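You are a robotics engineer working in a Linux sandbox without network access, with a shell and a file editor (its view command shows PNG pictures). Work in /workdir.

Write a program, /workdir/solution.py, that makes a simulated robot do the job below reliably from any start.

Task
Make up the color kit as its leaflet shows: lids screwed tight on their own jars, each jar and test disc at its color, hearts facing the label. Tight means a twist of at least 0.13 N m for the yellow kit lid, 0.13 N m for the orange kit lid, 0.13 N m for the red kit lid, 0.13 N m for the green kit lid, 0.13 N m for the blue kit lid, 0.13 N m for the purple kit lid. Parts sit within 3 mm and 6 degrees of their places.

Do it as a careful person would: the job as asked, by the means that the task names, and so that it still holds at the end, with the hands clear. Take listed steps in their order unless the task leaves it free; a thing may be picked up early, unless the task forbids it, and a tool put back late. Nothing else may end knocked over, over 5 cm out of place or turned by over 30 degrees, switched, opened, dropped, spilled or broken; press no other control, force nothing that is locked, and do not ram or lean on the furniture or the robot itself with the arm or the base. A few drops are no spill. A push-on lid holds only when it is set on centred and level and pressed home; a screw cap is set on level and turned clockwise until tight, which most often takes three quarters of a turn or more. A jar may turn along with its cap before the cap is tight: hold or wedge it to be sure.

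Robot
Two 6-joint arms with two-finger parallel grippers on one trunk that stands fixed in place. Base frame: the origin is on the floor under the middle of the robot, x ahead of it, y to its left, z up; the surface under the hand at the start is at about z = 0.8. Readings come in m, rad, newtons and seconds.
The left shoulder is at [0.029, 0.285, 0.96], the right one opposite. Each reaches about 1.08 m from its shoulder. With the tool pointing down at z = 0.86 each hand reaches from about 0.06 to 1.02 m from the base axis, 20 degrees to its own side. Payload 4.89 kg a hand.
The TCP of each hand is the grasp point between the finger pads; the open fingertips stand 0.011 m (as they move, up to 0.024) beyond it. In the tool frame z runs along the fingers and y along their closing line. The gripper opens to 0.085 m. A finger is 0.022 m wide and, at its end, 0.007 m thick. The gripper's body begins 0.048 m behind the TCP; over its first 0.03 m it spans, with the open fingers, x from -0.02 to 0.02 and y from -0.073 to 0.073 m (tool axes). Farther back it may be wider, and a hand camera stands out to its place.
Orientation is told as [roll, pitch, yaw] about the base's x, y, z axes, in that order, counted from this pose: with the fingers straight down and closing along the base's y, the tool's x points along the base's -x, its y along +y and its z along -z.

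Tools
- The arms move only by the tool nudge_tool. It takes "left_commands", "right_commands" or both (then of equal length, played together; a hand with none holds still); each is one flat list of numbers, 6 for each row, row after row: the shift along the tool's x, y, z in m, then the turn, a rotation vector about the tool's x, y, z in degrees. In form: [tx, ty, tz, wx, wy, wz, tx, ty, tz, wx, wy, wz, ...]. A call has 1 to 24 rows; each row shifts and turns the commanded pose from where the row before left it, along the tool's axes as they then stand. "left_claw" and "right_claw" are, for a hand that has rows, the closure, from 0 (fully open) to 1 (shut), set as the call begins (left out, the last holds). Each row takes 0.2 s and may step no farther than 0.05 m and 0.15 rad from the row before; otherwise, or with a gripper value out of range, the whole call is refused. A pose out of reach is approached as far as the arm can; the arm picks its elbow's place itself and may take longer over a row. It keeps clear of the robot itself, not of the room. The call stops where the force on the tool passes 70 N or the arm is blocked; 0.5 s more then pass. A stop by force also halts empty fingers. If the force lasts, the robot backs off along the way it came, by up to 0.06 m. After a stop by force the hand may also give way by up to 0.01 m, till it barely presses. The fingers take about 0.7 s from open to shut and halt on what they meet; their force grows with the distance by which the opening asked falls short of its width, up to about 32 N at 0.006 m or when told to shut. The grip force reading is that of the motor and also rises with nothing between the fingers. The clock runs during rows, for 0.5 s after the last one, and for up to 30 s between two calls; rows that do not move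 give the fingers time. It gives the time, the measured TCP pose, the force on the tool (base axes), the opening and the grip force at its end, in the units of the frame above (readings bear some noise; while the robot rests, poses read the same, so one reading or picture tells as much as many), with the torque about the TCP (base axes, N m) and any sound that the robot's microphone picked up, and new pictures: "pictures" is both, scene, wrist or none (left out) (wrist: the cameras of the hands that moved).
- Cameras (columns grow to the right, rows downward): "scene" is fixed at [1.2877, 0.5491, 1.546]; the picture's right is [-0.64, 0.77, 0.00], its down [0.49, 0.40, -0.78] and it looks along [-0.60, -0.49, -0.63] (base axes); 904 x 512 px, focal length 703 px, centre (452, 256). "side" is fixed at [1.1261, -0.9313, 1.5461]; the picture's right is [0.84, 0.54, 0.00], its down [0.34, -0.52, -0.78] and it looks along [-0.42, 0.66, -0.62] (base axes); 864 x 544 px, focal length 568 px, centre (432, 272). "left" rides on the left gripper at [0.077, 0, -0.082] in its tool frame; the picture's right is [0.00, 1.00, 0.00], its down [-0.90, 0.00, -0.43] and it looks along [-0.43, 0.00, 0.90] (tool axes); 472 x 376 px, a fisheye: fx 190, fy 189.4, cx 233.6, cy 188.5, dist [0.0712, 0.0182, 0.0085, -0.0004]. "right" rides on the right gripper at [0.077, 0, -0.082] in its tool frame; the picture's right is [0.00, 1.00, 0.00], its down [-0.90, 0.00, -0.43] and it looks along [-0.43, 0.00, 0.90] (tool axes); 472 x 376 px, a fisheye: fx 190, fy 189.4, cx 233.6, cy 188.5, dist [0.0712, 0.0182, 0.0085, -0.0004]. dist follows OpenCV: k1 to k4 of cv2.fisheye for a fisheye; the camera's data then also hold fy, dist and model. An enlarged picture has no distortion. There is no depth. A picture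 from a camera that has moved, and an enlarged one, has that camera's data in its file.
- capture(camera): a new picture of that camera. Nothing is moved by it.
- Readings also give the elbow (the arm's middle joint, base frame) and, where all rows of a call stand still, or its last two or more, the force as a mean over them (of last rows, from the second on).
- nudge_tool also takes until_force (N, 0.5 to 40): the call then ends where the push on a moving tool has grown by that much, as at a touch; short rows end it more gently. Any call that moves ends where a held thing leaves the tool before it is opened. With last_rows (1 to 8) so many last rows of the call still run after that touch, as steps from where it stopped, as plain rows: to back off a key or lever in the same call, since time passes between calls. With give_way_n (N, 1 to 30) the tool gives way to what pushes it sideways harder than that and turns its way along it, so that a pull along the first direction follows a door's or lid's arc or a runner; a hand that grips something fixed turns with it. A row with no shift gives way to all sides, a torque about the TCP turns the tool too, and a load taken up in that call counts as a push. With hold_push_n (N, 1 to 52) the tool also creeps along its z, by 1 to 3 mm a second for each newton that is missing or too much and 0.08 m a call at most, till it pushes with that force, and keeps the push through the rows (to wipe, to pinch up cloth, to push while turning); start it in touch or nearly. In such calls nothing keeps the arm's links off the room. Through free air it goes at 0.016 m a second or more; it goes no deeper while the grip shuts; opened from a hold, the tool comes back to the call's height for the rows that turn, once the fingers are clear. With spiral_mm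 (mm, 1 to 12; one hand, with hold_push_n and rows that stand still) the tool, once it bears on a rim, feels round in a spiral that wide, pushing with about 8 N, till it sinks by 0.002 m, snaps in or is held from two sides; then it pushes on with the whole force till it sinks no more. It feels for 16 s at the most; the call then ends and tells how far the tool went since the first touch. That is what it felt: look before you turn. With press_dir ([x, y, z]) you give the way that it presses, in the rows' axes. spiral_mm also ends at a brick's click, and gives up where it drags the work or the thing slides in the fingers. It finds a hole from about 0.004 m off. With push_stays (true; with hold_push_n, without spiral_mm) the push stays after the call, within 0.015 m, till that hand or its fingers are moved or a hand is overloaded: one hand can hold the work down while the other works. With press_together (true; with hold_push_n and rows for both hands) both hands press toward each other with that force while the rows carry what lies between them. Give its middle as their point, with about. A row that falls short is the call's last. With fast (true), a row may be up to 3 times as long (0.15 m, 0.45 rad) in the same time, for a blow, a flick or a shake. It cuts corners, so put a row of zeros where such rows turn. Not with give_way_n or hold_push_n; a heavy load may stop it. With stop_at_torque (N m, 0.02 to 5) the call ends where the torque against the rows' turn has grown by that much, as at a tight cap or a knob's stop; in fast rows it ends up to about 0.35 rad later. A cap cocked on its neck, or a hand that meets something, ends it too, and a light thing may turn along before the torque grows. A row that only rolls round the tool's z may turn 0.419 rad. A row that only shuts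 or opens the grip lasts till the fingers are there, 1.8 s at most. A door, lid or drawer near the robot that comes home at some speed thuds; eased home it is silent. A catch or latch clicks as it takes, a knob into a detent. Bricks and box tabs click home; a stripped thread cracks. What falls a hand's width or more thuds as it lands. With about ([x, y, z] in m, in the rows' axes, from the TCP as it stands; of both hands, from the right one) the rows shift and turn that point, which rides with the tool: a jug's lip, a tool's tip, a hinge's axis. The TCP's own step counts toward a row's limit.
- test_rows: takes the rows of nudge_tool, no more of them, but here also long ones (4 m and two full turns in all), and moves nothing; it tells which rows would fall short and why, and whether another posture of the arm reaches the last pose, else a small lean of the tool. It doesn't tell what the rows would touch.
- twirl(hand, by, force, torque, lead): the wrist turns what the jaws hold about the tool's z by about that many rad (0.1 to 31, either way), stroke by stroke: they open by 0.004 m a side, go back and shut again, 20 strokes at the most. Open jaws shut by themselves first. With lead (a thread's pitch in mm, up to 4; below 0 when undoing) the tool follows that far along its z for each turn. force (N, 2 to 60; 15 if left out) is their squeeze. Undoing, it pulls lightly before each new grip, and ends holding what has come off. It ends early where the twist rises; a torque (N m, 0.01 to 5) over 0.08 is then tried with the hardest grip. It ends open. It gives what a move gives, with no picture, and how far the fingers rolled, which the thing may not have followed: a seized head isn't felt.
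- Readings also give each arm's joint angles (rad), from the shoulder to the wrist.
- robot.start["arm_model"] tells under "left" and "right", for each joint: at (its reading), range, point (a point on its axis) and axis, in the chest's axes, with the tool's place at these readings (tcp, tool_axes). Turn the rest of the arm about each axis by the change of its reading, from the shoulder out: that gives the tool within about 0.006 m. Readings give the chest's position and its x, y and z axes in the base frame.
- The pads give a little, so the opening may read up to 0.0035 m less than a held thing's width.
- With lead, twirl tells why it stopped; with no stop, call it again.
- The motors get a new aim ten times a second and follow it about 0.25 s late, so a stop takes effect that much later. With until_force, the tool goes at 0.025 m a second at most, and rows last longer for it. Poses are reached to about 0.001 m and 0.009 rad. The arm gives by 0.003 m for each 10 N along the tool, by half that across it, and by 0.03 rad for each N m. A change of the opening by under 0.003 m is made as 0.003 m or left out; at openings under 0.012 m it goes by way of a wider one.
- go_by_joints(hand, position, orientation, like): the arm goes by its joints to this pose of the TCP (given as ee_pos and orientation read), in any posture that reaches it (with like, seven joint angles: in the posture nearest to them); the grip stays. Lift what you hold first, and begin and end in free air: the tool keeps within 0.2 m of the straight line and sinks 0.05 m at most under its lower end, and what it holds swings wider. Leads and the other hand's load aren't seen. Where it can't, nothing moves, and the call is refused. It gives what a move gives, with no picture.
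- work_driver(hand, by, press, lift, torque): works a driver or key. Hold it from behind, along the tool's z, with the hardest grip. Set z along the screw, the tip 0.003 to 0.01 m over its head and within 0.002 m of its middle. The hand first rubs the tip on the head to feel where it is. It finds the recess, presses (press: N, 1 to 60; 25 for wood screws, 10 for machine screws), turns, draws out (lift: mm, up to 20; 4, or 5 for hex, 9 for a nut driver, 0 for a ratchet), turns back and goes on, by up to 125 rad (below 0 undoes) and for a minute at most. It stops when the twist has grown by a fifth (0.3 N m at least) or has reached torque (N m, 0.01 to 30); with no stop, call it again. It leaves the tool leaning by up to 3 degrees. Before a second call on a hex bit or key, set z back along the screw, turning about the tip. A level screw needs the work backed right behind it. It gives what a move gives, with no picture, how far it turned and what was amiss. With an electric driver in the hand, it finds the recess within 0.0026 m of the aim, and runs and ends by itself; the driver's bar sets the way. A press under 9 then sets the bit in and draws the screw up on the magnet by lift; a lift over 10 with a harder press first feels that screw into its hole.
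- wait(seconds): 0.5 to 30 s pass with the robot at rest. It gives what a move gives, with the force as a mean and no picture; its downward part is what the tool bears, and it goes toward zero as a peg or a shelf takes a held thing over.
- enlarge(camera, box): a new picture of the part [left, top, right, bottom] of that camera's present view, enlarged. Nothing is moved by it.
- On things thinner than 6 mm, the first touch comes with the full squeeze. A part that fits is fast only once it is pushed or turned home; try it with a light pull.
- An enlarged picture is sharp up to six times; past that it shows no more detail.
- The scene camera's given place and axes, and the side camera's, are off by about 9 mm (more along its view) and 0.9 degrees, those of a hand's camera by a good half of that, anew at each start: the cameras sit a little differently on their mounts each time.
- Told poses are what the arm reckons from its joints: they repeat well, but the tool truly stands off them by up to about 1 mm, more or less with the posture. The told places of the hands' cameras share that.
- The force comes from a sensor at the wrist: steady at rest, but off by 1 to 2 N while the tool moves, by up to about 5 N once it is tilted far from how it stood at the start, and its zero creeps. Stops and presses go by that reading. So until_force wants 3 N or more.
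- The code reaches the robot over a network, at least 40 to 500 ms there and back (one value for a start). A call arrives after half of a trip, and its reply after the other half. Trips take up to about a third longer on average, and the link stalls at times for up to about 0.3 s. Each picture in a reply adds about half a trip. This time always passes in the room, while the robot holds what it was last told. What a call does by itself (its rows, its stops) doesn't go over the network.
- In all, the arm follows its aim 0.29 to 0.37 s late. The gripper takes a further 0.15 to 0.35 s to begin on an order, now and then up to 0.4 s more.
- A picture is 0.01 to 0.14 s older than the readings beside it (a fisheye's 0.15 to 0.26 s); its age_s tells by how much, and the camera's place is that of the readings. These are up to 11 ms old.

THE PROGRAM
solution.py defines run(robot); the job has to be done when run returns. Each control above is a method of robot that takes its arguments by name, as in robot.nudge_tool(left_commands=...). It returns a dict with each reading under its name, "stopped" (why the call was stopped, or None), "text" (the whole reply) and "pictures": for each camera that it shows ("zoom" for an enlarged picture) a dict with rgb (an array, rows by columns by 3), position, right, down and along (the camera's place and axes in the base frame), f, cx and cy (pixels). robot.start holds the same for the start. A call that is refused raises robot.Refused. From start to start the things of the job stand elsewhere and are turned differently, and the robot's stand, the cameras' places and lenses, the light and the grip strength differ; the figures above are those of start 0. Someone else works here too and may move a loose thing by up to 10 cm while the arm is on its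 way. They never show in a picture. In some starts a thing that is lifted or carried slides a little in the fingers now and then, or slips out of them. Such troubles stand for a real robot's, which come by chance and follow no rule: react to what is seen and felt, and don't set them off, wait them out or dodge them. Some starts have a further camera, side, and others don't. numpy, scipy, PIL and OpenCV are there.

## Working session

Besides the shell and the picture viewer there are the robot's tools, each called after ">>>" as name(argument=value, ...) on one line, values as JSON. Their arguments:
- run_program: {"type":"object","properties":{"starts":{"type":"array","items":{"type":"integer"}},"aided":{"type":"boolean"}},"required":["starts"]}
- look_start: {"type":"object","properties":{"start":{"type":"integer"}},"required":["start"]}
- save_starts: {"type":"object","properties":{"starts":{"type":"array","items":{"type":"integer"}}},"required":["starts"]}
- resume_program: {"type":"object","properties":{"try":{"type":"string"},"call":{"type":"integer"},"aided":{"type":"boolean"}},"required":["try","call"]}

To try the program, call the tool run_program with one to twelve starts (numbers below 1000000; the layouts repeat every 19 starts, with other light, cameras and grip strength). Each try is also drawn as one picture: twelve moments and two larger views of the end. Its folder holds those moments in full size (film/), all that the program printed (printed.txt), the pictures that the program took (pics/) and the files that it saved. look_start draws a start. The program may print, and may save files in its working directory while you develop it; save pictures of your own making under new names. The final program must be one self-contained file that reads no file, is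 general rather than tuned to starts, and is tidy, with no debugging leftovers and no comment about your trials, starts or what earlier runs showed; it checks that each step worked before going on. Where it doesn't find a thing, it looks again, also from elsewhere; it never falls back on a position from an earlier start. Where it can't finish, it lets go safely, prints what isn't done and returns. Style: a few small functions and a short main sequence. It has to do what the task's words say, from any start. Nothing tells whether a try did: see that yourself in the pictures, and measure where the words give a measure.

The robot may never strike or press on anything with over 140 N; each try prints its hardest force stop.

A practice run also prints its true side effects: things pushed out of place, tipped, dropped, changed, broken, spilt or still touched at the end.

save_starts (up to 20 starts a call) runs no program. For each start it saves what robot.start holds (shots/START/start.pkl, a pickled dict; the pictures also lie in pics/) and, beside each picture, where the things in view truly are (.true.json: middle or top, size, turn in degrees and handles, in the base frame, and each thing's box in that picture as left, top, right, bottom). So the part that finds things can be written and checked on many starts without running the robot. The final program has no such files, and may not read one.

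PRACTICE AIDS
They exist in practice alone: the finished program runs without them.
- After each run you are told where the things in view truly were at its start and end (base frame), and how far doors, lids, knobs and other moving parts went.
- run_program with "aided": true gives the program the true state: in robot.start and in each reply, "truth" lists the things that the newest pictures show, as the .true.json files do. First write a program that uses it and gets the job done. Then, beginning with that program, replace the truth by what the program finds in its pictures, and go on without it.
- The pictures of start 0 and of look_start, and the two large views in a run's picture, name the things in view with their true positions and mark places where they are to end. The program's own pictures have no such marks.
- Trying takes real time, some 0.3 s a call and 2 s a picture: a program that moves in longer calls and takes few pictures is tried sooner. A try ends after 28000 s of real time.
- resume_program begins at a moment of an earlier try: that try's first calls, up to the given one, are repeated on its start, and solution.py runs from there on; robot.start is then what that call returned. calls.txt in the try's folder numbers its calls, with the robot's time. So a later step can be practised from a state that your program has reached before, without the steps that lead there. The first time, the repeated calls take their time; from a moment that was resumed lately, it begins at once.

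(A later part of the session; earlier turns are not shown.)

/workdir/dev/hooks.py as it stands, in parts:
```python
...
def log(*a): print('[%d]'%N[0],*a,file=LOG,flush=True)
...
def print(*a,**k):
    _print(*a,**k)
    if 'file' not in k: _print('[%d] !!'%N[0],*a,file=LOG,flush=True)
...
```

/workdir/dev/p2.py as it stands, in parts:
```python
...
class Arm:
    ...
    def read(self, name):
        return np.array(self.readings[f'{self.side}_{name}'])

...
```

>>> run_program(starts=[19,20,25,29,32,33,37,41,45,48,50,53])

```text
start 19: the program ran to its end; ended at 1452 s after 877 calls; force stops 0; side effects: none; picture: runs/020_start19/film.png
truly, at the start (base frame, m): color kit rack middle [0.627, 0.05, 0.813], turned -90.0 degrees; yellow kit jar middle [0.647, 0.31, 0.82], turned 30.0 degrees; yellow test disc middle [0.638, -0.233, 0.826], turned -90.0 degrees; orange kit jar middle [0.726, 0.208, 0.82], turned 30.0 degrees; orange test disc middle [0.698, -0.233, 0.826], turned -90.0 degrees; red kit jar middle [0.627, 0.375, 0.82], turned -90.0 degrees; red test disc middle [0.638, -0.123, 0.826], turned -90.0 degrees; green kit jar middle [0.745, 0.378, 0.817], turned -6.0 degrees; green test disc middle [0.698, -0.178, 0.826], turned -90.0 degrees; blue kit jar middle [0.627, 0.231, 0.82], turned -90.0 degrees; blue test disc middle [0.698, -0.123, 0.826], turned -90.0 degrees; purple kit jar middle [0.738, 0.291, 0.819], turned -59.0 degrees; purple test disc middle [0.638, -0.178, 0.826], turned -90.0 degrees; green kit bottle middle [0.725, -0.311, 0.834], turned -45.0 degrees; graphite block middle [0.587, -0.302, 0.812], turned -87.0 degrees; yellow kit lid middle [0.511, -0.111, 0.809], turned 4.0 degrees
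truly, at the end (base frame, m): color kit rack middle [0.639, 0.046, 0.813], turned -91.0 degrees; yellow kit jar middle [0.696, 0.128, 0.828], turned -10.0 degrees; yellow test disc middle [0.659, 0.128, 0.827], turned -92.0 degrees; orange kit jar middle [0.694, 0.073, 0.828], turned -9.0 degrees; orange test disc middle [0.658, 0.074, 0.827], turned -91.0 degrees; red kit jar middle [0.693, 0.016, 0.828], turned 156.0 degrees; red test disc middle [0.655, 0.016, 0.827], turned -91.0 degrees; green kit jar middle [0.616, 0.13, 0.828], turned -17.0 degrees; green test disc middle [0.578, 0.132, 0.827], turned -91.0 degrees; blue kit jar middle [0.615, 0.074, 0.828], turned -180.0 degrees; blue test disc middle [0.577, 0.076, 0.827], turned -91.0 degrees; purple kit jar middle [0.614, 0.018, 0.828], turned -113.0 degrees; purple test disc middle [0.576, 0.02, 0.827], turned -92.0 degrees; green kit bottle middle [0.686, -0.043, 0.839], turned -46.0 degrees; graphite block middle [0.608, -0.042, 0.824], turned -91.0 degrees; yellow kit lid middle [0.696, 0.128, 0.839], turned -84.0 degrees
yellow disc: not in its place
yellow disc: the fingers met something
Not done: purple disc.

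start 20: the program ran to its end; ended at 1575 s after 1011 calls; force stops 0; side effects: none; picture: runs/020_start20/film.png
truly, at the start (base frame, m): color kit rack middle [0.631, -0.023, 0.813], turned -92.0 degrees; yellow kit jar middle [0.638, 0.229, 0.82], turned -92.0 degrees; yellow test disc middle [0.633, -0.307, 0.826], turned -92.0 degrees; orange kit jar middle [0.704, 0.155, 0.82], turned -92.0 degrees; orange test disc middle [0.693, -0.308, 0.826], turned -92.0 degrees; red kit jar middle [0.692, 0.311, 0.82], turned -126.0 degrees; red test disc middle [0.637, -0.197, 0.826], turned -92.0 degrees; green kit jar middle [0.75, 0.279, 0.819], turned 109.0 degrees; green test disc middle [0.695, -0.253, 0.826], turned -92.0 degrees; blue kit jar middle [0.597, 0.164, 0.82], turned 139.0 degrees; blue test disc middle [0.697, -0.198, 0.826], turned -92.0 degrees; purple kit jar middle [0.706, 0.227, 0.82], turned -92.0 degrees; purple test disc middle [0.635, -0.252, 0.826], turned -92.0 degrees; green kit bottle middle [0.681, -0.373, 0.834], turned -92.0 degrees; graphite block middle [0.58, -0.374, 0.812], turned -89.0 degrees; yellow kit lid middle [0.545, -0.177, 0.811], turned 163.0 degrees
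truly, at the end (base frame, m): color kit rack middle [0.645, -0.029, 0.813], turned -92.0 degrees; yellow kit jar middle [0.703, 0.052, 0.828], turned -111.0 degrees; yellow test disc middle [0.666, 0.056, 0.827], turned -92.0 degrees; orange kit jar middle [0.701, -0.003, 0.828], turned -154.0 degrees; orange test disc middle [0.662, -0.001, 0.827], turned -92.0 degrees; red kit jar middle [0.698, -0.059, 0.828], turned 162.0 degrees; red test disc middle [0.662, -0.057, 0.827], turned -93.0 degrees; green kit jar middle [0.624, 0.056, 0.828], turned 102.0 degrees; green test disc middle [0.587, 0.056, 0.827], turned -93.0 degrees; blue kit jar middle [0.622, 0.0, 0.828], turned 65.0 degrees; blue test disc middle [0.583, 0.003, 0.827], turned -93.0 degrees; purple kit jar middle [0.619, -0.056, 0.828], turned -152.0 degrees; purple test disc middle [0.581, -0.053, 0.827], turned -93.0 degrees; green kit bottle middle [0.683, -0.374, 0.834], turned -92.0 degrees; graphite block middle [0.612, -0.116, 0.824], turned -92.0 degrees; yellow kit lid middle [0.703, 0.052, 0.839], turned 85.0 degrees
blue jar: not in the fingers
red disc: not in its place
green bottle: gone from where it was seen
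green bottle: gone from where it was seen
green bottle: gone from where it was seen
purple disc: not in its place
green bottle: gone from where it was seen
green bottle: gone from where it was seen
green bottle: gone from where it was seen
Not done: purple disc, green bottle.

start 25: the program ran to its end; ended at 1764 s after 1063 calls; force stops 0; side effects: none; picture: runs/020_start25/film.png
truly, at the start (base frame, m): color kit rack middle [0.527, -0.05, 0.813], turned -90.0 degrees; yellow kit jar middle [0.535, 0.23, 0.82], turned 127.0 degrees; yellow test disc middle [0.538, -0.333, 0.826], turned -90.0 degrees; orange kit jar middle [0.637, 0.13, 0.819], turned -96.0 degrees; orange test disc middle [0.598, -0.333, 0.826], turned -90.0 degrees; red kit jar middle [0.548, 0.325, 0.82], turned 156.0 degrees; red test disc middle [0.538, -0.223, 0.826], turned -90.0 degrees; green kit jar middle [0.613, 0.312, 0.82], turned 93.0 degrees; green test disc middle [0.598, -0.278, 0.826], turned -90.0 degrees; blue kit jar middle [0.527, 0.131, 0.82], turned -90.0 degrees; blue test disc middle [0.598, -0.223, 0.826], turned -90.0 degrees; purple kit jar middle [0.625, 0.222, 0.82], turned -163.0 degrees; purple test disc middle [0.538, -0.278, 0.826], turned -90.0 degrees; green kit bottle middle [0.587, -0.398, 0.834], turned -90.0 degrees; graphite block middle [0.487, -0.402, 0.812], turned -87.0 degrees; yellow kit lid middle [0.409, -0.221, 0.808], turned 80.0 degrees
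truly, at the end (base frame, m): color kit rack middle [0.537, -0.057, 0.813], turned -90.0 degrees; yellow kit jar middle [0.591, 0.028, 0.828], turned 83.0 degrees; yellow test disc middle [0.555, 0.029, 0.827], turned -90.0 degrees; orange kit jar middle [0.592, -0.03, 0.828], turned 143.0 degrees; orange test disc middle [0.555, -0.03, 0.827], turned -91.0 degrees; red kit jar middle [0.592, -0.085, 0.828], turned 87.0 degrees; red test disc middle [0.554, -0.085, 0.827], turned -90.0 degrees; green kit jar middle [0.512, 0.028, 0.828], turned 60.0 degrees; green test disc middle [0.475, 0.026, 0.827], turned -90.0 degrees; blue kit jar middle [0.513, -0.028, 0.828], turned -135.0 degrees; blue test disc middle [0.474, -0.03, 0.827], turned -89.0 degrees; purple kit jar middle [0.513, -0.085, 0.828], turned -144.0 degrees; purple test disc middle [0.475, -0.086, 0.827], turned -90.0 degrees; green kit bottle middle [0.585, -0.144, 0.839], turned -90.0 degrees; graphite block middle [0.508, -0.144, 0.824], turned -90.0 degrees; yellow kit lid middle [0.591, 0.028, 0.839], turned 6.0 degrees
green disc: not in the fingers
green disc: not in its place
green disc: the fingers met something
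red disc: not in its place
red disc: the fingers met something
red disc: the fingers met something
orange disc: not in its place
orange disc: not in its place
blue disc: the fingers met something
blue disc: the fingers met something
blue disc: the fingers met something
orange disc: the fingers met something
orange disc: not in its place
orange disc: the fingers met something
Not done: purple disc, blue disc, green disc, red disc, orange disc.

start 29: the program ran to its end; ended at 2260 s after 1063 calls; force stops 0; side effects: none; picture: runs/020_start29/film.png
truly, at the start (base frame, m): color kit rack middle [0.571, 0.056, 0.813], turned -89.0 degrees; yellow kit jar middle [0.568, 0.309, 0.82], turned -89.0 degrees; yellow test disc middle [0.584, -0.227, 0.826], turned -89.0 degrees; orange kit jar middle [0.679, 0.237, 0.819], turned 94.0 degrees; orange test disc middle [0.644, -0.227, 0.826], turned -89.0 degrees; red kit jar middle [0.564, 0.428, 0.82], turned 18.0 degrees; red test disc middle [0.583, -0.117, 0.826], turned -89.0 degrees; green kit jar middle [0.636, 0.381, 0.82], turned -89.0 degrees; green test disc middle [0.644, -0.172, 0.826], turned -89.0 degrees; blue kit jar middle [0.569, 0.237, 0.82], turned -89.0 degrees; blue test disc middle [0.643, -0.117, 0.826], turned -89.0 degrees; purple kit jar middle [0.666, 0.302, 0.82], turned -4.0 degrees; purple test disc middle [0.584, -0.172, 0.826], turned -89.0 degrees; green kit bottle middle [0.718, -0.29, 0.814], turned 90.0 degrees; graphite block middle [0.534, -0.297, 0.812], turned -86.0 degrees; yellow kit lid middle [0.507, -0.115, 0.811], turned -112.0 degrees
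truly, at the end (base frame, m): color kit rack middle [0.592, 0.043, 0.813], turned -89.0 degrees; yellow kit jar middle [0.646, 0.127, 0.828], turned -157.0 degrees; yellow test disc middle [0.607, 0.126, 0.827], turned -88.0 degrees; orange kit jar middle [0.645, 0.071, 0.828], turned 70.0 degrees; orange test disc middle [0.607, 0.072, 0.827], turned -89.0 degrees; red kit jar middle [0.646, 0.015, 0.828], turned -45.0 degrees; red test disc middle [0.608, 0.014, 0.827], turned -89.0 degrees; green kit jar middle [0.566, 0.126, 0.828], turned -172.0 degrees; green test disc middle [0.529, 0.126, 0.827], turned -88.0 degrees; blue kit jar middle [0.567, 0.071, 0.828], turned 147.0 degrees; blue test disc middle [0.528, 0.069, 0.827], turned -88.0 degrees; purple kit jar middle [0.568, 0.014, 0.828], turned -106.0 degrees; purple test disc middle [0.529, 0.013, 0.827], turned -88.0 degrees; green kit bottle middle [0.64, -0.045, 0.839], turned 84.0 degrees; graphite block middle [0.562, -0.045, 0.824], turned -88.0 degrees; yellow kit lid middle [0.646, 0.127, 0.839], turned 150.0 degrees
yellow jar: gone from where it was seen
purple disc: not in its place
purple disc: the fingers met something
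purple disc: the fingers met something
yellow disc: not in its place
yellow disc: the fingers met something
yellow disc: the fingers met something
purple disc: the fingers met something
blue disc: the fingers met something
blue disc: the fingers met something
blue disc: the fingers met something
green disc: not in its place
green disc: the fingers met something
green disc: not in its place
yellow disc: the fingers met something
yellow disc: the fingers met something
yellow disc: the fingers met something
Not done: purple disc, blue disc, green disc, yellow disc.

start 32: the program ran to its end; ended at 1871 s after 1136 calls; force stops 1, the hardest at 70 N; side effects: none; picture: runs/020_start32/film.png
truly, at the start (base frame, m): color kit rack middle [0.546, -0.033, 0.813], turned -98.0 degrees; yellow kit jar middle [0.564, 0.205, 0.82], turned -28.0 degrees; yellow test disc middle [0.596, -0.324, 0.826], turned -89.0 degrees; orange kit jar middle [0.644, 0.141, 0.82], turned -89.0 degrees; orange test disc middle [0.656, -0.323, 0.826], turned -89.0 degrees; red kit jar middle [0.573, 0.283, 0.82], turned -89.0 degrees; red test disc middle [0.594, -0.214, 0.826], turned -89.0 degrees; green kit jar middle [0.648, 0.3, 0.82], turned 27.0 degrees; green test disc middle [0.655, -0.268, 0.826], turned -89.0 degrees; blue kit jar middle [0.576, 0.14, 0.82], turned -89.0 degrees; blue test disc middle [0.654, -0.213, 0.826], turned -89.0 degrees; purple kit jar middle [0.684, 0.209, 0.819], turned 140.0 degrees; purple test disc middle [0.595, -0.269, 0.826], turned -89.0 degrees; green kit bottle middle [0.688, -0.404, 0.834], turned 104.0 degrees; graphite block middle [0.546, -0.394, 0.812], turned -86.0 degrees; yellow kit lid middle [0.479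, -0.198, 0.811], turned 104.0 degrees
truly, at the end (base frame, m): color kit rack middle [0.556, -0.042, 0.813], turned -102.0 degrees; yellow kit jar middle [0.627, 0.028, 0.828], turned -117.0 degrees; yellow test disc middle [0.59, 0.035, 0.827], turned -102.0 degrees; orange kit jar middle [0.615, -0.027, 0.828], turned -148.0 degrees; orange test disc middle [0.578, -0.017, 0.827], turned -102.0 degrees; red kit jar middle [0.604, -0.082, 0.828], turned 143.0 degrees; red test disc middle [0.567, -0.074, 0.827], turned -103.0 degrees; green kit jar middle [0.549, 0.044, 0.828], turned -46.0 degrees; green test disc middle [0.512, 0.053, 0.827], turned -103.0 degrees; blue kit jar middle [0.538, -0.01, 0.828], turned -34.0 degrees; blue test disc middle [0.502, -0.001, 0.827], turned -102.0 degrees; purple kit jar middle [0.526, -0.065, 0.828], turned 107.0 degrees; purple test disc middle [0.488, -0.056, 0.827], turned -103.0 degrees; green kit bottle middle [0.585, -0.138, 0.839], turned 89.0 degrees; graphite block middle [0.509, -0.122, 0.824], turned -102.0 degrees; yellow kit lid middle [0.627, 0.028, 0.839], turned -17.0 degrees
purple jar: not in the fingers
purple lid: not in the fingers
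purple lid: not in the fingers
purple disc: not in the fingers
purple disc: not in its place
purple disc: the fingers met something
blue disc: not in its place
blue disc: the fingers met something
blue disc: the fingers met something
green disc: not found
green disc: not in its place
green disc: the fingers met something
yellow disc: not in its place
blue disc: the fingers met something
blue disc: the fingers met something
blue disc: not in its place
red disc: the fingers met something
Not done: blue disc, green disc.

start 33: the program ran to its end; ended at 2061 s after 1164 calls; force stops 0; side effects: none; picture: runs/020_start33/film.png
truly, at the start (base frame, m): color kit rack middle [0.526, 0.03, 0.813], turned -176.0 degrees; yellow kit jar middle [0.519, 0.309, 0.82], turned -82.0 degrees; yellow test disc middle [0.538, -0.283, 0.826], turned -90.0 degrees; orange kit jar middle [0.595, 0.181, 0.82], turned -90.0 degrees; orange test disc middle [0.598, -0.283, 0.826], turned -90.0 degrees; red kit jar middle [0.532, 0.393, 0.817], turned -89.0 degrees; red test disc middle [0.538, -0.173, 0.826], turned -90.0 degrees; green kit jar middle [0.612, 0.332, 0.82], turned 81.0 degrees; green test disc middle [0.598, -0.228, 0.826], turned -90.0 degrees; blue kit jar middle [0.527, 0.181, 0.82], turned -90.0 degrees; blue test disc middle [0.598, -0.173, 0.826], turned -90.0 degrees; purple kit jar middle [0.595, 0.253, 0.82], turned -90.0 degrees; purple test disc middle [0.538, -0.228, 0.826], turned -90.0 degrees; green kit bottle middle [0.606, -0.361, 0.834], turned -173.0 degrees; graphite block middle [0.487, -0.352, 0.812], turned -87.0 degrees; yellow kit lid middle [0.478, -0.122, 0.811], turned 2.0 degrees
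truly, at the end (base frame, m): color kit rack middle [0.535, 0.021, 0.813], turned -178.0 degrees; yellow kit jar middle [0.622, -0.03, 0.828], turned 70.0 degrees; yellow test disc middle [0.62, 0.008, 0.827], turned -178.0 degrees; orange kit jar middle [0.566, -0.032, 0.828], turned 119.0 degrees; orange test disc middle [0.606, -0.28, 0.826], turned -92.0 degrees; red kit jar middle [0.509, -0.035, 0.828], turned 124.0 degrees; red test disc middle [0.508, 0.002, 0.827], turned -178.0 degrees; green kit jar middle [0.618, 0.049, 0.828], turned -68.0 degrees; green test disc middle [0.615, 0.085, 0.827], turned -179.0 degrees; blue kit jar middle [0.562, 0.046, 0.828], turned 131.0 degrees; blue test disc middle [0.559, 0.083, 0.827], turned -179.0 degrees; purple kit jar middle [0.506, 0.044, 0.828], turned 85.0 degrees; purple test disc middle [0.506, 0.08, 0.827], turned -177.0 degrees; green kit bottle middle [0.475, -0.022, 0.835], turned 171.0 degrees; graphite block middle [0.446, 0.048, 0.824], turned -178.0 degrees; yellow kit lid middle [0.622, -0.03, 0.839], turned 152.0 degrees
blue disc: not in its place
blue disc: the fingers met something
blue disc: the fingers met something
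orange disc: not found
orange disc: not in the fingers
orange disc: not in the fingers
blue disc: the fingers met something
blue disc: the fingers met something
blue disc: the fingers met something
orange disc: not in the fingers
orange disc: not in the fingers
orange disc: not in the fingers
green bottle: the fingers met something
green bottle: the fingers met something
green bottle: the fingers met something
Not done: blue disc, orange disc, green bottle.

start 37: the program ran to its end; ended at 2192 s after 1246 calls; force stops 0; side effects: none; picture: runs/020_start37/film.png
truly, at the start (base frame, m): color kit rack middle [0.674, -0.034, 0.813], turned -90.0 degrees; yellow kit jar middle [0.627, 0.203, 0.82], turned -90.0 degrees; yellow test disc middle [0.638, -0.333, 0.826], turned -90.0 degrees; orange kit jar middle [0.673, 0.136, 0.82], turned -144.0 degrees; orange test disc middle [0.698, -0.333, 0.826], turned -90.0 degrees; red kit jar middle [0.615, 0.316, 0.82], turned 28.0 degrees; red test disc middle [0.638, -0.223, 0.826], turned -90.0 degrees; green kit jar middle [0.725, 0.272, 0.82], turned 157.0 degrees; green test disc middle [0.698, -0.278, 0.826], turned -90.0 degrees; blue kit jar middle [0.602, 0.128, 0.82], turned 9.0 degrees; blue test disc middle [0.698, -0.223, 0.826], turned -90.0 degrees; purple kit jar middle [0.695, 0.203, 0.82], turned -90.0 degrees; purple test disc middle [0.638, -0.278, 0.826], turned -90.0 degrees; green kit bottle middle [0.687, -0.398, 0.834], turned -90.0 degrees; graphite block middle [0.587, -0.402, 0.812], turned -87.0 degrees; yellow kit lid middle [0.548, -0.135, 0.811], turned -138.0 degrees
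truly, at the end (base frame, m): color kit rack middle [0.684, -0.037, 0.813], turned -91.0 degrees; yellow kit jar middle [0.74, 0.045, 0.828], turned -154.0 degrees; yellow test disc middle [0.639, -0.331, 0.826], turned -92.0 degrees; orange kit jar middle [0.739, -0.01, 0.828], turned 140.0 degrees; orange test disc middle [0.702, -0.011, 0.827], turned -91.0 degrees; red kit jar middle [0.738, -0.066, 0.828], turned -38.0 degrees; red test disc middle [0.645, -0.219, 0.826], turned -93.0 degrees; green kit jar middle [0.661, 0.047, 0.828], turned 94.0 degrees; green test disc middle [0.625, 0.047, 0.827], turned -92.0 degrees; blue kit jar middle [0.66, -0.008, 0.828], turned -60.0 degrees; blue test disc middle [0.623, -0.006, 0.827], turned -91.0 degrees; purple kit jar middle [0.659, -0.065, 0.828], turned -128.0 degrees; purple test disc middle [0.622, -0.065, 0.827], turned -92.0 degrees; green kit bottle middle [0.73, -0.126, 0.839], turned -91.0 degrees; graphite block middle [0.651, -0.125, 0.824], turned -91.0 degrees; yellow kit lid middle [0.74, 0.045, 0.839], turned 50.0 degrees
blue disc: not in the fingers
blue disc: not in its place
red disc: not found
red disc: not in the fingers
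red disc: not in the fingers
orange disc: not found
orange disc: not in the fingers
yellow disc: not found
yellow disc: not found
yellow disc: not found
purple disc: not in the fingers
blue disc: the fingers met something
blue disc: the fingers met something
blue disc: the fingers met something
red disc: not in the fingers
red disc: not in the fingers
red disc: not in the fingers
yellow disc: not found
yellow disc: not found
yellow disc: not found
Not done: blue disc, red disc, yellow disc.

start 41: the program ran to its end; ended at 2036 s after 1065 calls; force stops 0; side effects: none; picture: runs/020_start41/film.png
truly, at the start (base frame, m): color kit rack middle [0.581, -0.034, 0.813], turned -91.0 degrees; yellow kit jar middle [0.591, 0.244, 0.82], turned 137.0 degrees; yellow test disc middle [0.586, -0.317, 0.826], turned -91.0 degrees; orange kit jar middle [0.652, 0.146, 0.82], turned -91.0 degrees; orange test disc middle [0.646, -0.318, 0.826], turned -91.0 degrees; red kit jar middle [0.589, 0.362, 0.817], turned 126.0 degrees; red test disc middle [0.588, -0.207, 0.826], turned -91.0 degrees; green kit jar middle [0.683, 0.302, 0.82], turned -91.0 degrees; green test disc middle [0.647, -0.263, 0.826], turned -91.0 degrees; blue kit jar middle [0.584, 0.147, 0.82], turned -91.0 degrees; blue test disc middle [0.648, -0.208, 0.826], turned -91.0 degrees; purple kit jar middle [0.653, 0.243, 0.82], turned 104.0 degrees; purple test disc middle [0.587, -0.262, 0.826], turned -91.0 degrees; green kit bottle middle [0.634, -0.383, 0.834], turned -91.0 degrees; graphite block middle [0.534, -0.385, 0.812], turned -88.0 degrees; yellow kit lid middle [0.511, -0.203, 0.811], turned -114.0 degrees
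truly, at the end (base frame, m): color kit rack middle [0.598, -0.061, 0.813], turned -92.0 degrees; yellow kit jar middle [0.655, 0.02, 0.828], turned 62.0 degrees; yellow test disc middle [0.618, 0.022, 0.827], turned -92.0 degrees; orange kit jar middle [0.653, -0.036, 0.828], turned -162.0 degrees; orange test disc middle [0.617, -0.033, 0.827], turned -92.0 degrees; red kit jar middle [0.652, -0.092, 0.828], turned 42.0 degrees; red test disc middle [0.614, -0.091, 0.827], turned -92.0 degrees; green kit jar middle [0.577, 0.023, 0.828], turned -157.0 degrees; green test disc middle [0.54, 0.023, 0.827], turned -93.0 degrees; blue kit jar middle [0.575, -0.033, 0.828], turned -130.0 degrees; blue test disc middle [0.538, -0.033, 0.827], turned -92.0 degrees; purple kit jar middle [0.573, -0.089, 0.828], turned 71.0 degrees; purple test disc middle [0.535, -0.086, 0.827], turned -92.0 degrees; green kit bottle middle [0.644, -0.15, 0.839], turned -95.0 degrees; graphite block middle [0.565, -0.147, 0.824], turned -92.0 degrees; yellow kit lid middle [0.655, 0.02, 0.839], turned 124.0 degrees
red jar: not in the fingers
red disc: not found
red disc: not in its place
yellow disc: not in its place
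yellow disc: the fingers met something
green bottle: not in the fingers
green bottle: not in the fingers
purple disc: the fingers met something
purple disc: the fingers met something
purple disc: the fingers met something
blue disc: the fingers met something
blue disc: the fingers met something
blue disc: the fingers met something
Not done: purple disc, blue disc.

start 45: the program ran to its end; ended at 2488 s after 1146 calls; force stops 0; side effects: none; picture: runs/020_start45/film.png
truly, at the start (base frame, m): color kit rack middle [0.617, -0.055, 0.813], turned 176.0 degrees; yellow kit jar middle [0.627, 0.203, 0.82], turned -90.0 degrees; yellow test disc middle [0.638, -0.333, 0.826], turned -90.0 degrees; orange kit jar middle [0.695, 0.131, 0.82], turned -90.0 degrees; orange test disc middle [0.698, -0.333, 0.826], turned -90.0 degrees; red kit jar middle [0.665, 0.343, 0.818], turned -58.0 degrees; red test disc middle [0.638, -0.223, 0.826], turned -90.0 degrees; green kit jar middle [0.738, 0.27, 0.819], turned -67.0 degrees; green test disc middle [0.698, -0.278, 0.826], turned -90.0 degrees; blue kit jar middle [0.627, 0.131, 0.82], turned -90.0 degrees; blue test disc middle [0.698, -0.223, 0.826], turned -90.0 degrees; purple kit jar middle [0.695, 0.203, 0.82], turned -90.0 degrees; purple test disc middle [0.638, -0.278, 0.826], turned -90.0 degrees; green kit bottle middle [0.654, -0.401, 0.834], turned -112.0 degrees; graphite block middle [0.587, -0.402, 0.812], turned -87.0 degrees; yellow kit lid middle [0.561, -0.22, 0.811], turned -113.0 degrees
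truly, at the end (base frame, m): color kit rack middle [0.623, -0.063, 0.813], turned 175.0 degrees; yellow kit jar middle [0.703, -0.125, 0.828], turned 66.0 degrees; yellow test disc middle [0.705, -0.087, 0.827], turned 177.0 degrees; orange kit jar middle [0.647, -0.119, 0.828], turned 110.0 degrees; orange test disc middle [0.651, -0.083, 0.827], turned 175.0 degrees; red kit jar middle [0.591, -0.115, 0.828], turned 160.0 degrees; red test disc middle [0.596, -0.077, 0.827], turned 174.0 degrees; green kit jar middle [0.709, -0.044, 0.828], turned 86.0 degrees; green test disc middle [0.714, -0.007, 0.827], turned 175.0 degrees; blue kit jar middle [0.653, -0.04, 0.828], turned 153.0 degrees; blue test disc middle [0.655, -0.002, 0.827], turned 176.0 degrees; purple kit jar middle [0.597, -0.034, 0.828], turned 140.0 degrees; purple test disc middle [0.601, 0.003, 0.827], turned 175.0 degrees; green kit bottle middle [0.532, -0.104, 0.839], turned 147.0 degrees; graphite block middle [0.538, -0.025, 0.824], turned 176.0 degrees; yellow kit lid middle [0.703, -0.125, 0.839], turned -19.0 degrees
green jar: gone from where it was seen
green jar: it does not go into its place
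green disc: not in its place
green disc: not in its place
green disc: not in its place
red disc: not in its place
red disc: not in its place
red disc: the fingers met something
red disc: the fingers met something
yellow disc: not in its place
yellow disc: not in the fingers
yellow disc: not in the fingers
Not done: blue disc, red disc, orange disc, yellow disc.

start 48: the program ran to its end; ended at 1945 s after 1152 calls; force stops 0; side effects: none; picture: runs/020_start48/film.png
truly, at the start (base frame, m): color kit rack middle [0.571, 0.056, 0.813], turned -89.0 degrees; yellow kit jar middle [0.568, 0.309, 0.82], turned -89.0 degrees; yellow test disc middle [0.584, -0.227, 0.826], turned -89.0 degrees; orange kit jar middle [0.679, 0.237, 0.819], turned 94.0 degrees; orange test disc middle [0.644, -0.227, 0.826], turned -89.0 degrees; red kit jar middle [0.564, 0.428, 0.82], turned 18.0 degrees; red test disc middle [0.583, -0.117, 0.826], turned -89.0 degrees; green kit jar middle [0.636, 0.381, 0.82], turned -89.0 degrees; green test disc middle [0.644, -0.172, 0.826], turned -89.0 degrees; blue kit jar middle [0.569, 0.237, 0.82], turned -89.0 degrees; blue test disc middle [0.643, -0.117, 0.826], turned -89.0 degrees; purple kit jar middle [0.666, 0.302, 0.82], turned -4.0 degrees; purple test disc middle [0.584, -0.172, 0.826], turned -89.0 degrees; green kit bottle middle [0.718, -0.29, 0.814], turned 90.0 degrees; graphite block middle [0.534, -0.297, 0.812], turned -86.0 degrees; yellow kit lid middle [0.507, -0.115, 0.811], turned -112.0 degrees
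truly, at the end (base frame, m): color kit rack middle [0.579, 0.052, 0.813], turned -91.0 degrees; yellow kit jar middle [0.635, 0.135, 0.828], turned -89.0 degrees; yellow test disc middle [0.597, 0.135, 0.827], turned -91.0 degrees; orange kit jar middle [0.635, 0.079, 0.828], turned 70.0 degrees; orange test disc middle [0.597, 0.079, 0.827], turned -91.0 degrees; red kit jar middle [0.634, 0.023, 0.828], turned -47.0 degrees; red test disc middle [0.597, 0.024, 0.827], turned -90.0 degrees; green kit jar middle [0.556, 0.137, 0.828], turned 158.0 degrees; green test disc middle [0.518, 0.136, 0.827], turned -91.0 degrees; blue kit jar middle [0.556, 0.08, 0.828], turned 139.0 degrees; blue test disc middle [0.518, 0.082, 0.827], turned -91.0 degrees; purple kit jar middle [0.555, 0.024, 0.828], turned -88.0 degrees; purple test disc middle [0.516, 0.024, 0.827], turned -91.0 degrees; green kit bottle middle [0.718, -0.29, 0.814], turned 90.0 degrees; graphite block middle [0.548, -0.035, 0.824], turned -91.0 degrees; yellow kit lid middle [0.635, 0.135, 0.839], turned -174.0 degrees
green disc: not in the fingers
red disc: not in its place
orange disc: not in its place
orange disc: the fingers met something
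orange disc: the fingers met something
green bottle: not found
green bottle: not found
green bottle: not found
orange disc: the fingers met something
orange disc: the fingers met something
green bottle: not found
green bottle: not found
green bottle: not found
Not done: green disc, green bottle.

start 50: the program ran to its end; ended at 1595 s after 1000 calls; force stops 1, the hardest at 70 N; side effects: none; picture: runs/020_start50/film.png
truly, at the start (base frame, m): color kit rack middle [0.677, 0.1, 0.813], turned -90.0 degrees; yellow kit jar middle [0.677, 0.353, 0.82], turned -90.0 degrees; yellow test disc middle [0.688, -0.183, 0.826], turned -90.0 degrees; orange kit jar middle [0.76, 0.266, 0.82], turned 175.0 degrees; orange test disc middle [0.748, -0.183, 0.826], turned -90.0 degrees; red kit jar middle [0.724, 0.459, 0.82], turned 22.0 degrees; red test disc middle [0.688, -0.073, 0.826], turned -90.0 degrees; green kit jar middle [0.791, 0.425, 0.818], turned -156.0 degrees; green test disc middle [0.748, -0.128, 0.826], turned -90.0 degrees; blue kit jar middle [0.677, 0.281, 0.82], turned -90.0 degrees; blue test disc middle [0.748, -0.073, 0.826], turned -90.0 degrees; purple kit jar middle [0.779, 0.353, 0.82], turned -56.0 degrees; purple test disc middle [0.688, -0.128, 0.826], turned -90.0 degrees; green kit bottle middle [0.77, -0.249, 0.834], turned 165.0 degrees; graphite block middle [0.637, -0.252, 0.812], turned -87.0 degrees; yellow kit lid middle [0.611, -0.07, 0.811], turned -113.0 degrees
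truly, at the end (base frame, m): color kit rack middle [0.687, 0.098, 0.813], turned -91.0 degrees; yellow kit jar middle [0.743, 0.181, 0.828], turned -72.0 degrees; yellow test disc middle [0.706, 0.183, 0.827], turned -90.0 degrees; orange kit jar middle [0.743, 0.125, 0.828], turned 90.0 degrees; orange test disc middle [0.703, 0.125, 0.827], turned -89.0 degrees; red kit jar middle [0.742, 0.069, 0.828], turned -51.0 degrees; red test disc middle [0.703, 0.068, 0.827], turned -89.0 degrees; green kit jar middle [0.664, 0.182, 0.828], turned 96.0 degrees; green test disc middle [0.625, 0.181, 0.827], turned -90.0 degrees; blue kit jar middle [0.664, 0.126, 0.828], turned -130.0 degrees; blue test disc middle [0.626, 0.128, 0.827], turned -91.0 degrees; purple kit jar middle [0.662, 0.071, 0.828], turned -114.0 degrees; purple test disc middle [0.624, 0.069, 0.827], turned -90.0 degrees; green kit bottle middle [0.735, 0.01, 0.839], turned 166.0 degrees; graphite block middle [0.657, 0.01, 0.824], turned -90.0 degrees; yellow kit lid middle [0.743, 0.181, 0.839], turned -158.0 degrees
green jar: not in the fingers
purple lid: the left arm was stopped: stopped in row 2 (left hand): the force on the tool passed its limit at 70 N (the readings are from after the stop); the commanded pose is now the measured one
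purple lid: not found
purple lid: not found
blue disc: not in its place
blue disc: the fingers met something
blue disc: the fingers met something
yellow disc: not in the fingers
purple lid: not found
purple lid: not found
purple lid: not found
Not done: purple lid, green disc, yellow disc.

start 53: the program ran to its end; ended at 2289 s after 1196 calls; force stops 0; side effects: none; picture: runs/020_start53/film.png
truly, at the start (base frame, m): color kit rack middle [0.627, -0.05, 0.813], turned -90.0 degrees; yellow kit jar middle [0.639, 0.181, 0.82], turned 31.0 degrees; yellow test disc middle [0.638, -0.333, 0.826], turned -90.0 degrees; orange kit jar middle [0.738, 0.138, 0.819], turned -157.0 degrees; orange test disc middle [0.698, -0.333, 0.826], turned -90.0 degrees; red kit jar middle [0.627, 0.275, 0.82], turned -90.0 degrees; red test disc middle [0.638, -0.223, 0.826], turned -90.0 degrees; green kit jar middle [0.695, 0.325, 0.82], turned 140.0 degrees; green test disc middle [0.698, -0.278, 0.826], turned -90.0 degrees; blue kit jar middle [0.665, 0.105, 0.82], turned -10.0 degrees; blue test disc middle [0.698, -0.223, 0.826], turned -90.0 degrees; purple kit jar middle [0.716, 0.258, 0.82], turned 37.0 degrees; purple test disc middle [0.638, -0.278, 0.826], turned -90.0 degrees; green kit bottle middle [0.663, -0.394, 0.834], turned 67.0 degrees; graphite block middle [0.587, -0.402, 0.812], turned -87.0 degrees; yellow kit lid middle [0.561, -0.22, 0.811], turned -113.0 degrees
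truly, at the end (base frame, m): color kit rack middle [0.646, -0.073, 0.813], turned -91.0 degrees; yellow kit jar middle [0.702, 0.01, 0.828], turned -34.0 degrees; yellow test disc middle [0.663, 0.009, 0.827], turned -90.0 degrees; orange kit jar middle [0.701, -0.047, 0.828], turned -170.0 degrees; orange test disc middle [0.664, -0.047, 0.827], turned -91.0 degrees; red kit jar middle [0.699, -0.102, 0.828], turned -146.0 degrees; red test disc middle [0.661, -0.103, 0.827], turned -90.0 degrees; green kit jar middle [0.622, 0.012, 0.828], turned 72.0 degrees; green test disc middle [0.584, 0.013, 0.827], turned -91.0 degrees; blue kit jar middle [0.622, -0.045, 0.828], turned -60.0 degrees; blue test disc middle [0.583, -0.045, 0.827], turned -91.0 degrees; purple kit jar middle [0.621, -0.101, 0.828], turned -93.0 degrees; purple test disc middle [0.582, -0.101, 0.827], turned -90.0 degrees; green kit bottle middle [0.692, -0.162, 0.839], turned -64.0 degrees; graphite block middle [0.615, -0.16, 0.824], turned -91.0 degrees; yellow kit lid middle [0.702, 0.01, 0.839], turned 136.0 degrees
blue jar: not in the fingers
purple disc: not in its place
blue disc: not in its place
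orange disc: not in its place
orange disc: the fingers met something
orange disc: the fingers met something
green bottle: gone from where it was seen
green bottle: not in the fingers
green bottle: gone from where it was seen
red disc: not in its place
red disc: not in its place
red disc: not in its place
Not done: red disc, yellow disc.
```

```bash
cd /workdir; cat > dev/lg.py <<'EOF'
import sys,re
# lg.py RUN 'part' [nth] : the log of one part
run,part=sys.argv[1:3]; L=open(f'/workdir/runs/{run}/log.txt').read().split('\n'); on=False; n=0; out=[]
for l in L:
    if '] ==' in l:
        on=part in l; n+=on
        if len(sys.argv)>3: on=on and n==int(sys.argv[3])
    if on and ']   rack ' not in l: print(re.sub(r' +',' ',l)[:170])
EOF
python3 dev/lg.py 020_start29 'purple disc' 1; python3 dev/lg.py 020_start29 'green disc' ; ls runs/020_start29/film
```

```text
[505] == purple disc clock 1046.5 real 2711
[513] sight 3.2 [587.7, -172.8, 826.0] y-179.9 t6.6 roll 0.2 lean 6.6 
[516] sight 3.6 [587.7, -173.3, 826.0] y179.0 t6.6 roll 0.1 lean 6.6 
[518] l [4] [586.0, -157.9, 850.2] y89.2 t34.8 F [0.0, -0.2, 1.4] Tz 0.02 w 0.014 
[519] l [] [585.9, -157.8, 850.1] y89.0 t35.1 F [-0.2, -0.1, 1.8] Tz 0.03 w 0.0016 
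[520] grasp left [586.2, -158.2, 849.6] y89.0 t35.0 reach 0.69
[523] rack_stands False
[528] l [4] [520.0, 37.3, 859.9] y89.6 t35.0 F [-0.2, -0.3, 2.7] Tz 0.01 w 0.0016 row 15 (): F by as much as was asked; th 
[529] l [8] [519.9, 37.4, 859.7] y89.6 t35.2 F [-0.8, -0.5, 7.1] Tz 0.01 w 0.0016 
[530] l [8, 3] [520.3, 37.8, 851.2] y89.8 t34.7 F [-0.6, -0.4, 2.6] Tz 0.03 w 0.0016 row 2 (): it sank and bears again, or is ['the left tool went since the first touch: 
[530] insert True
[531] l [] [520.3, 37.8, 851.2] y89.8 t34.7 F [0.1, -0.3, 1.5] Tz 0.02 w 0.0108 
[536] sight 1.7 [520.7, 20.5, 826.9] y179.4 t10.0 roll -10.0 lean 0.0 
[536] seated purple disc False None
[536] !! purple disc: not in its place
[537] l [] [476.1, 22.0, 911.6] y0.2 t0.1 F [0.3, -0.8, 1.1] Tz 0.04 w 0.014 
[542] sight 1.7 [520.3, 20.7, 827.0] y-180.0 t10.0 roll -10.0 lean 0.2 
[542] seated purple disc False None
[544] sight 1.7 [520.5, 20.5, 826.9] y179.2 t8.0 roll -8.0 lean 0.2 
[546] l [4] [520.6, 34.6, 856.7] y89.6 t26.9 F [-0.3, -0.5, 1.7] Tz 0.0 w 0.0144 row 17 (): F by as much as was asked; th 
[546] !! purple disc: the fingers met something
[547] l [] [520.6, 34.7, 856.8] y89.7 t26.9 F [-0.4, -0.4, 1.5] Tz 0.03 w 0.0144 
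[552] sight 1.7 [520.5, 20.3, 826.9] y179.4 t8.0 roll -8.0 lean 0.1 
[552] seated purple disc False None
[554] sight 1.8 [520.8, 20.6, 826.8] y179.3 t10.0 roll -10.0 lean 0.1 
[556] l [4] [520.7, 32.7, 856.9] y89.4 t25.3 F [0.2, -0.6, 1.6] Tz 0.0 w 0.014 row 17 (): F by as much as was asked; th 
[556] !! purple disc: the fingers met something
[557] l [] [520.7, 32.8, 857.1] y89.4 t25.3 F [0.0, -0.5, 1.3] Tz 0.01 w 0.014 
[580] == green disc clock 1201.0 real 3068
[585] sight 2.9 [648.8, -172.6, 826.1] y179.3 t6.6 roll -1.6 lean 6.4 
[586] sight 0.3 [707.9, -274.1, 826.0] y-107.0 t14.0 roll 0.9 lean -14.0 
[587] sight 0.2 [754.0, -166.8, 826.0] y-102.7 t0.0 roll 0.0 lean 0.0 
[590] sight 3.2 [649.1, -173.0, 826.1] y178.3 t6.6 roll 0.1 lean 6.6 
[592] l [4] [648.4, -156.9, 849.7] y88.2 t34.9 F [-0.4, -0.4, 2.0] Tz 0.07 w 0.0136 
[593] l [] [648.4, -156.9, 849.8] y88.2 t34.9 F [-0.2, -0.4, 2.1] Tz 0.05 w 0.0016 
[594] grasp left [647.8, -157.8, 849.6] y88.3 t35.0 reach 0.74
[597] rack_stands True
[598] l [4] [521.9, 149.4, 850.8] y89.8 t35.0 F [0.3, -0.4, 2.4] Tz 0.04 w 0.0016 row 19 (): F by as much as was asked; th 
[598] insert True
[599] l [] [521.8, 149.4, 850.8] y89.8 t35.0 F [0.5, -0.4, 2.0] Tz 0.01 w 0.0108 
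[604] sight 1.4 [521.5, 132.3, 826.9] y179.3 t0.3 roll -0.0 lean -0.3 
[604] seated green disc True [ 1.6 1.4 -0.1]
[924] == green disc clock 1968.5 real 4624
[928] sight 1.2 [528.8, 126.2, 826.9] y179.9 t9.3 roll -8.0 lean -4.8 
[928] seated green disc False None
[930] sight 1.4 [525.7, 125.9, 830.8] y177.3 t7.7 roll -6.2 lean -4.6 
[932] l [4] [527.8, 138.5, 856.1] y87.4 t28.7 F [-0.2, -0.8, 2.1] Tz 0.03 w 0.014 
[933] l [] [527.7, 138.6, 856.4] y87.4 t28.7 F [-0.3, -0.8, 2.7] Tz 0.07 w 0.0016 
[934] grasp left [527.5, 138.3, 855.8] y87.3 t28.8 reach 0.51
[937] rack_stands True
[938] l [4] [530.1, 142.8, 864.8] y89.1 t35.2 F [-0.5, -1.0, 2.9] Tz 0.08 w 0.0016 row 13 (): F by as much as was asked; th 
[939] l [8] [530.5, 143.0, 864.7] y89.1 t35.4 F [-0.9, -1.0, 7.6] Tz 0.05 w 0.0016 
[940] l [8, 3] [527.7, 143.2, 853.6] y89.9 t35.1 F [-0.9, -1.1, 3.6] Tz 0.04 w 0.0016 row 2 (): it sank and bears again, or is ['the left tool went since the first touch:
[940] insert True
[941] l [] [527.8, 143.2, 853.6] y89.9 t35.0 F [-0.3, -0.9, 2.0] Tz 0.07 w 0.0108 
[946] sight 1.4 [526.8, 128.7, 826.9] y-179.8 t10.7 roll 10.0 lean -3.7 
[946] seated green disc False None
[946] !! green disc: not in its place
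[947] l [] [483.8, 128.5, 912.6] y-0.5 t0.3 F [-0.3, -1.7, 1.3] Tz 0.03 w 0.014 
[952] sight 1.3 [526.8, 128.8, 826.9] y-179.9 t10.6 roll 10.0 lean -3.5 
[952] seated green disc False None
[954] sight 1.6 [530.3, 128.7, 823.1] y178.5 t12.5 roll 11.9 lean -3.8 
[956] l [4] [531.0, 149.5, 855.4] y88.5 t35.1 F [-1.1, -0.8, 3.0] Tz 0.05 w 0.014 row 18 (): F by as much as was asked; th 
[956] !! green disc: the fingers met something
[957] l [] [531.2, 149.7, 855.6] y88.5 t35.1 F [-0.8, -0.6, 2.6] Tz 0.06 w 0.014 
[962] sight 1.3 [526.7, 128.6, 826.9] y-179.9 t10.7 roll 10.0 lean -3.7 
[962] seated green disc False None
[964] sight 1.8 [524.6, 128.8, 830.7] y179.7 t9.1 roll -0.1 lean -9.1 
[966] l [4] [527.4, 143.9, 854.9] y89.4 t35.0 F [-0.3, -0.2, 2.9] Tz 0.06 w 0.0136 
[967] l [] [527.5, 144.0, 854.9] y89.4 t35.0 F [-0.7, -0.2, 3.0] Tz 0.1 w 0.0016 
[968] grasp left [527.1, 143.9, 854.3] y89.7 t34.9 reach 0.50
[971] rack_stands True
[972] l [4] [528.5, 142.8, 863.2] y89.3 t35.0 F [-0.3, -0.7, 2.5] Tz 0.01 w 0.0016 row 12 (): F by as much as was asked; th 
[973] l [8] [528.5, 143.2, 861.3] y89.3 t35.0 F [-0.7, -0.4, 2.3] Tz 0.04 w 0.0016 
[974] l [8, 3] [527.5, 142.0, 852.8] y91.5 t35.4 F [5.3, 3.0, 9.2] Tz 0.03 w 0.0016 ['the left tool went since the first touch: [-0.001, -0.0011, -0.002]']
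[974] insert True
[975] l [] [527.4, 141.9, 852.7] y91.5 t35.4 F [-0.2, -0.5, 2.4] Tz 0.03 w 0.0108 
[980] sight 2.0 [529.5, 125.1, 826.9] y-179.4 t12.0 roll 12.0 lean 0.2 
[980] seated green disc False None
[980] !! green disc: not in its place
[981] l [] [484.1, 124.8, 912.1] y0.6 t0.2 F [-0.9, -1.5, 2.0] Tz 0.01 w 0.0144 
00_0s.png
01_56s.png
02_123s.png
03_198s.png
04_313s.png
05_484s.png
06_755s.png
07_934s.png
08_1153s.png
09_1421s.png
10_1866s.png
11_2260s.png
```

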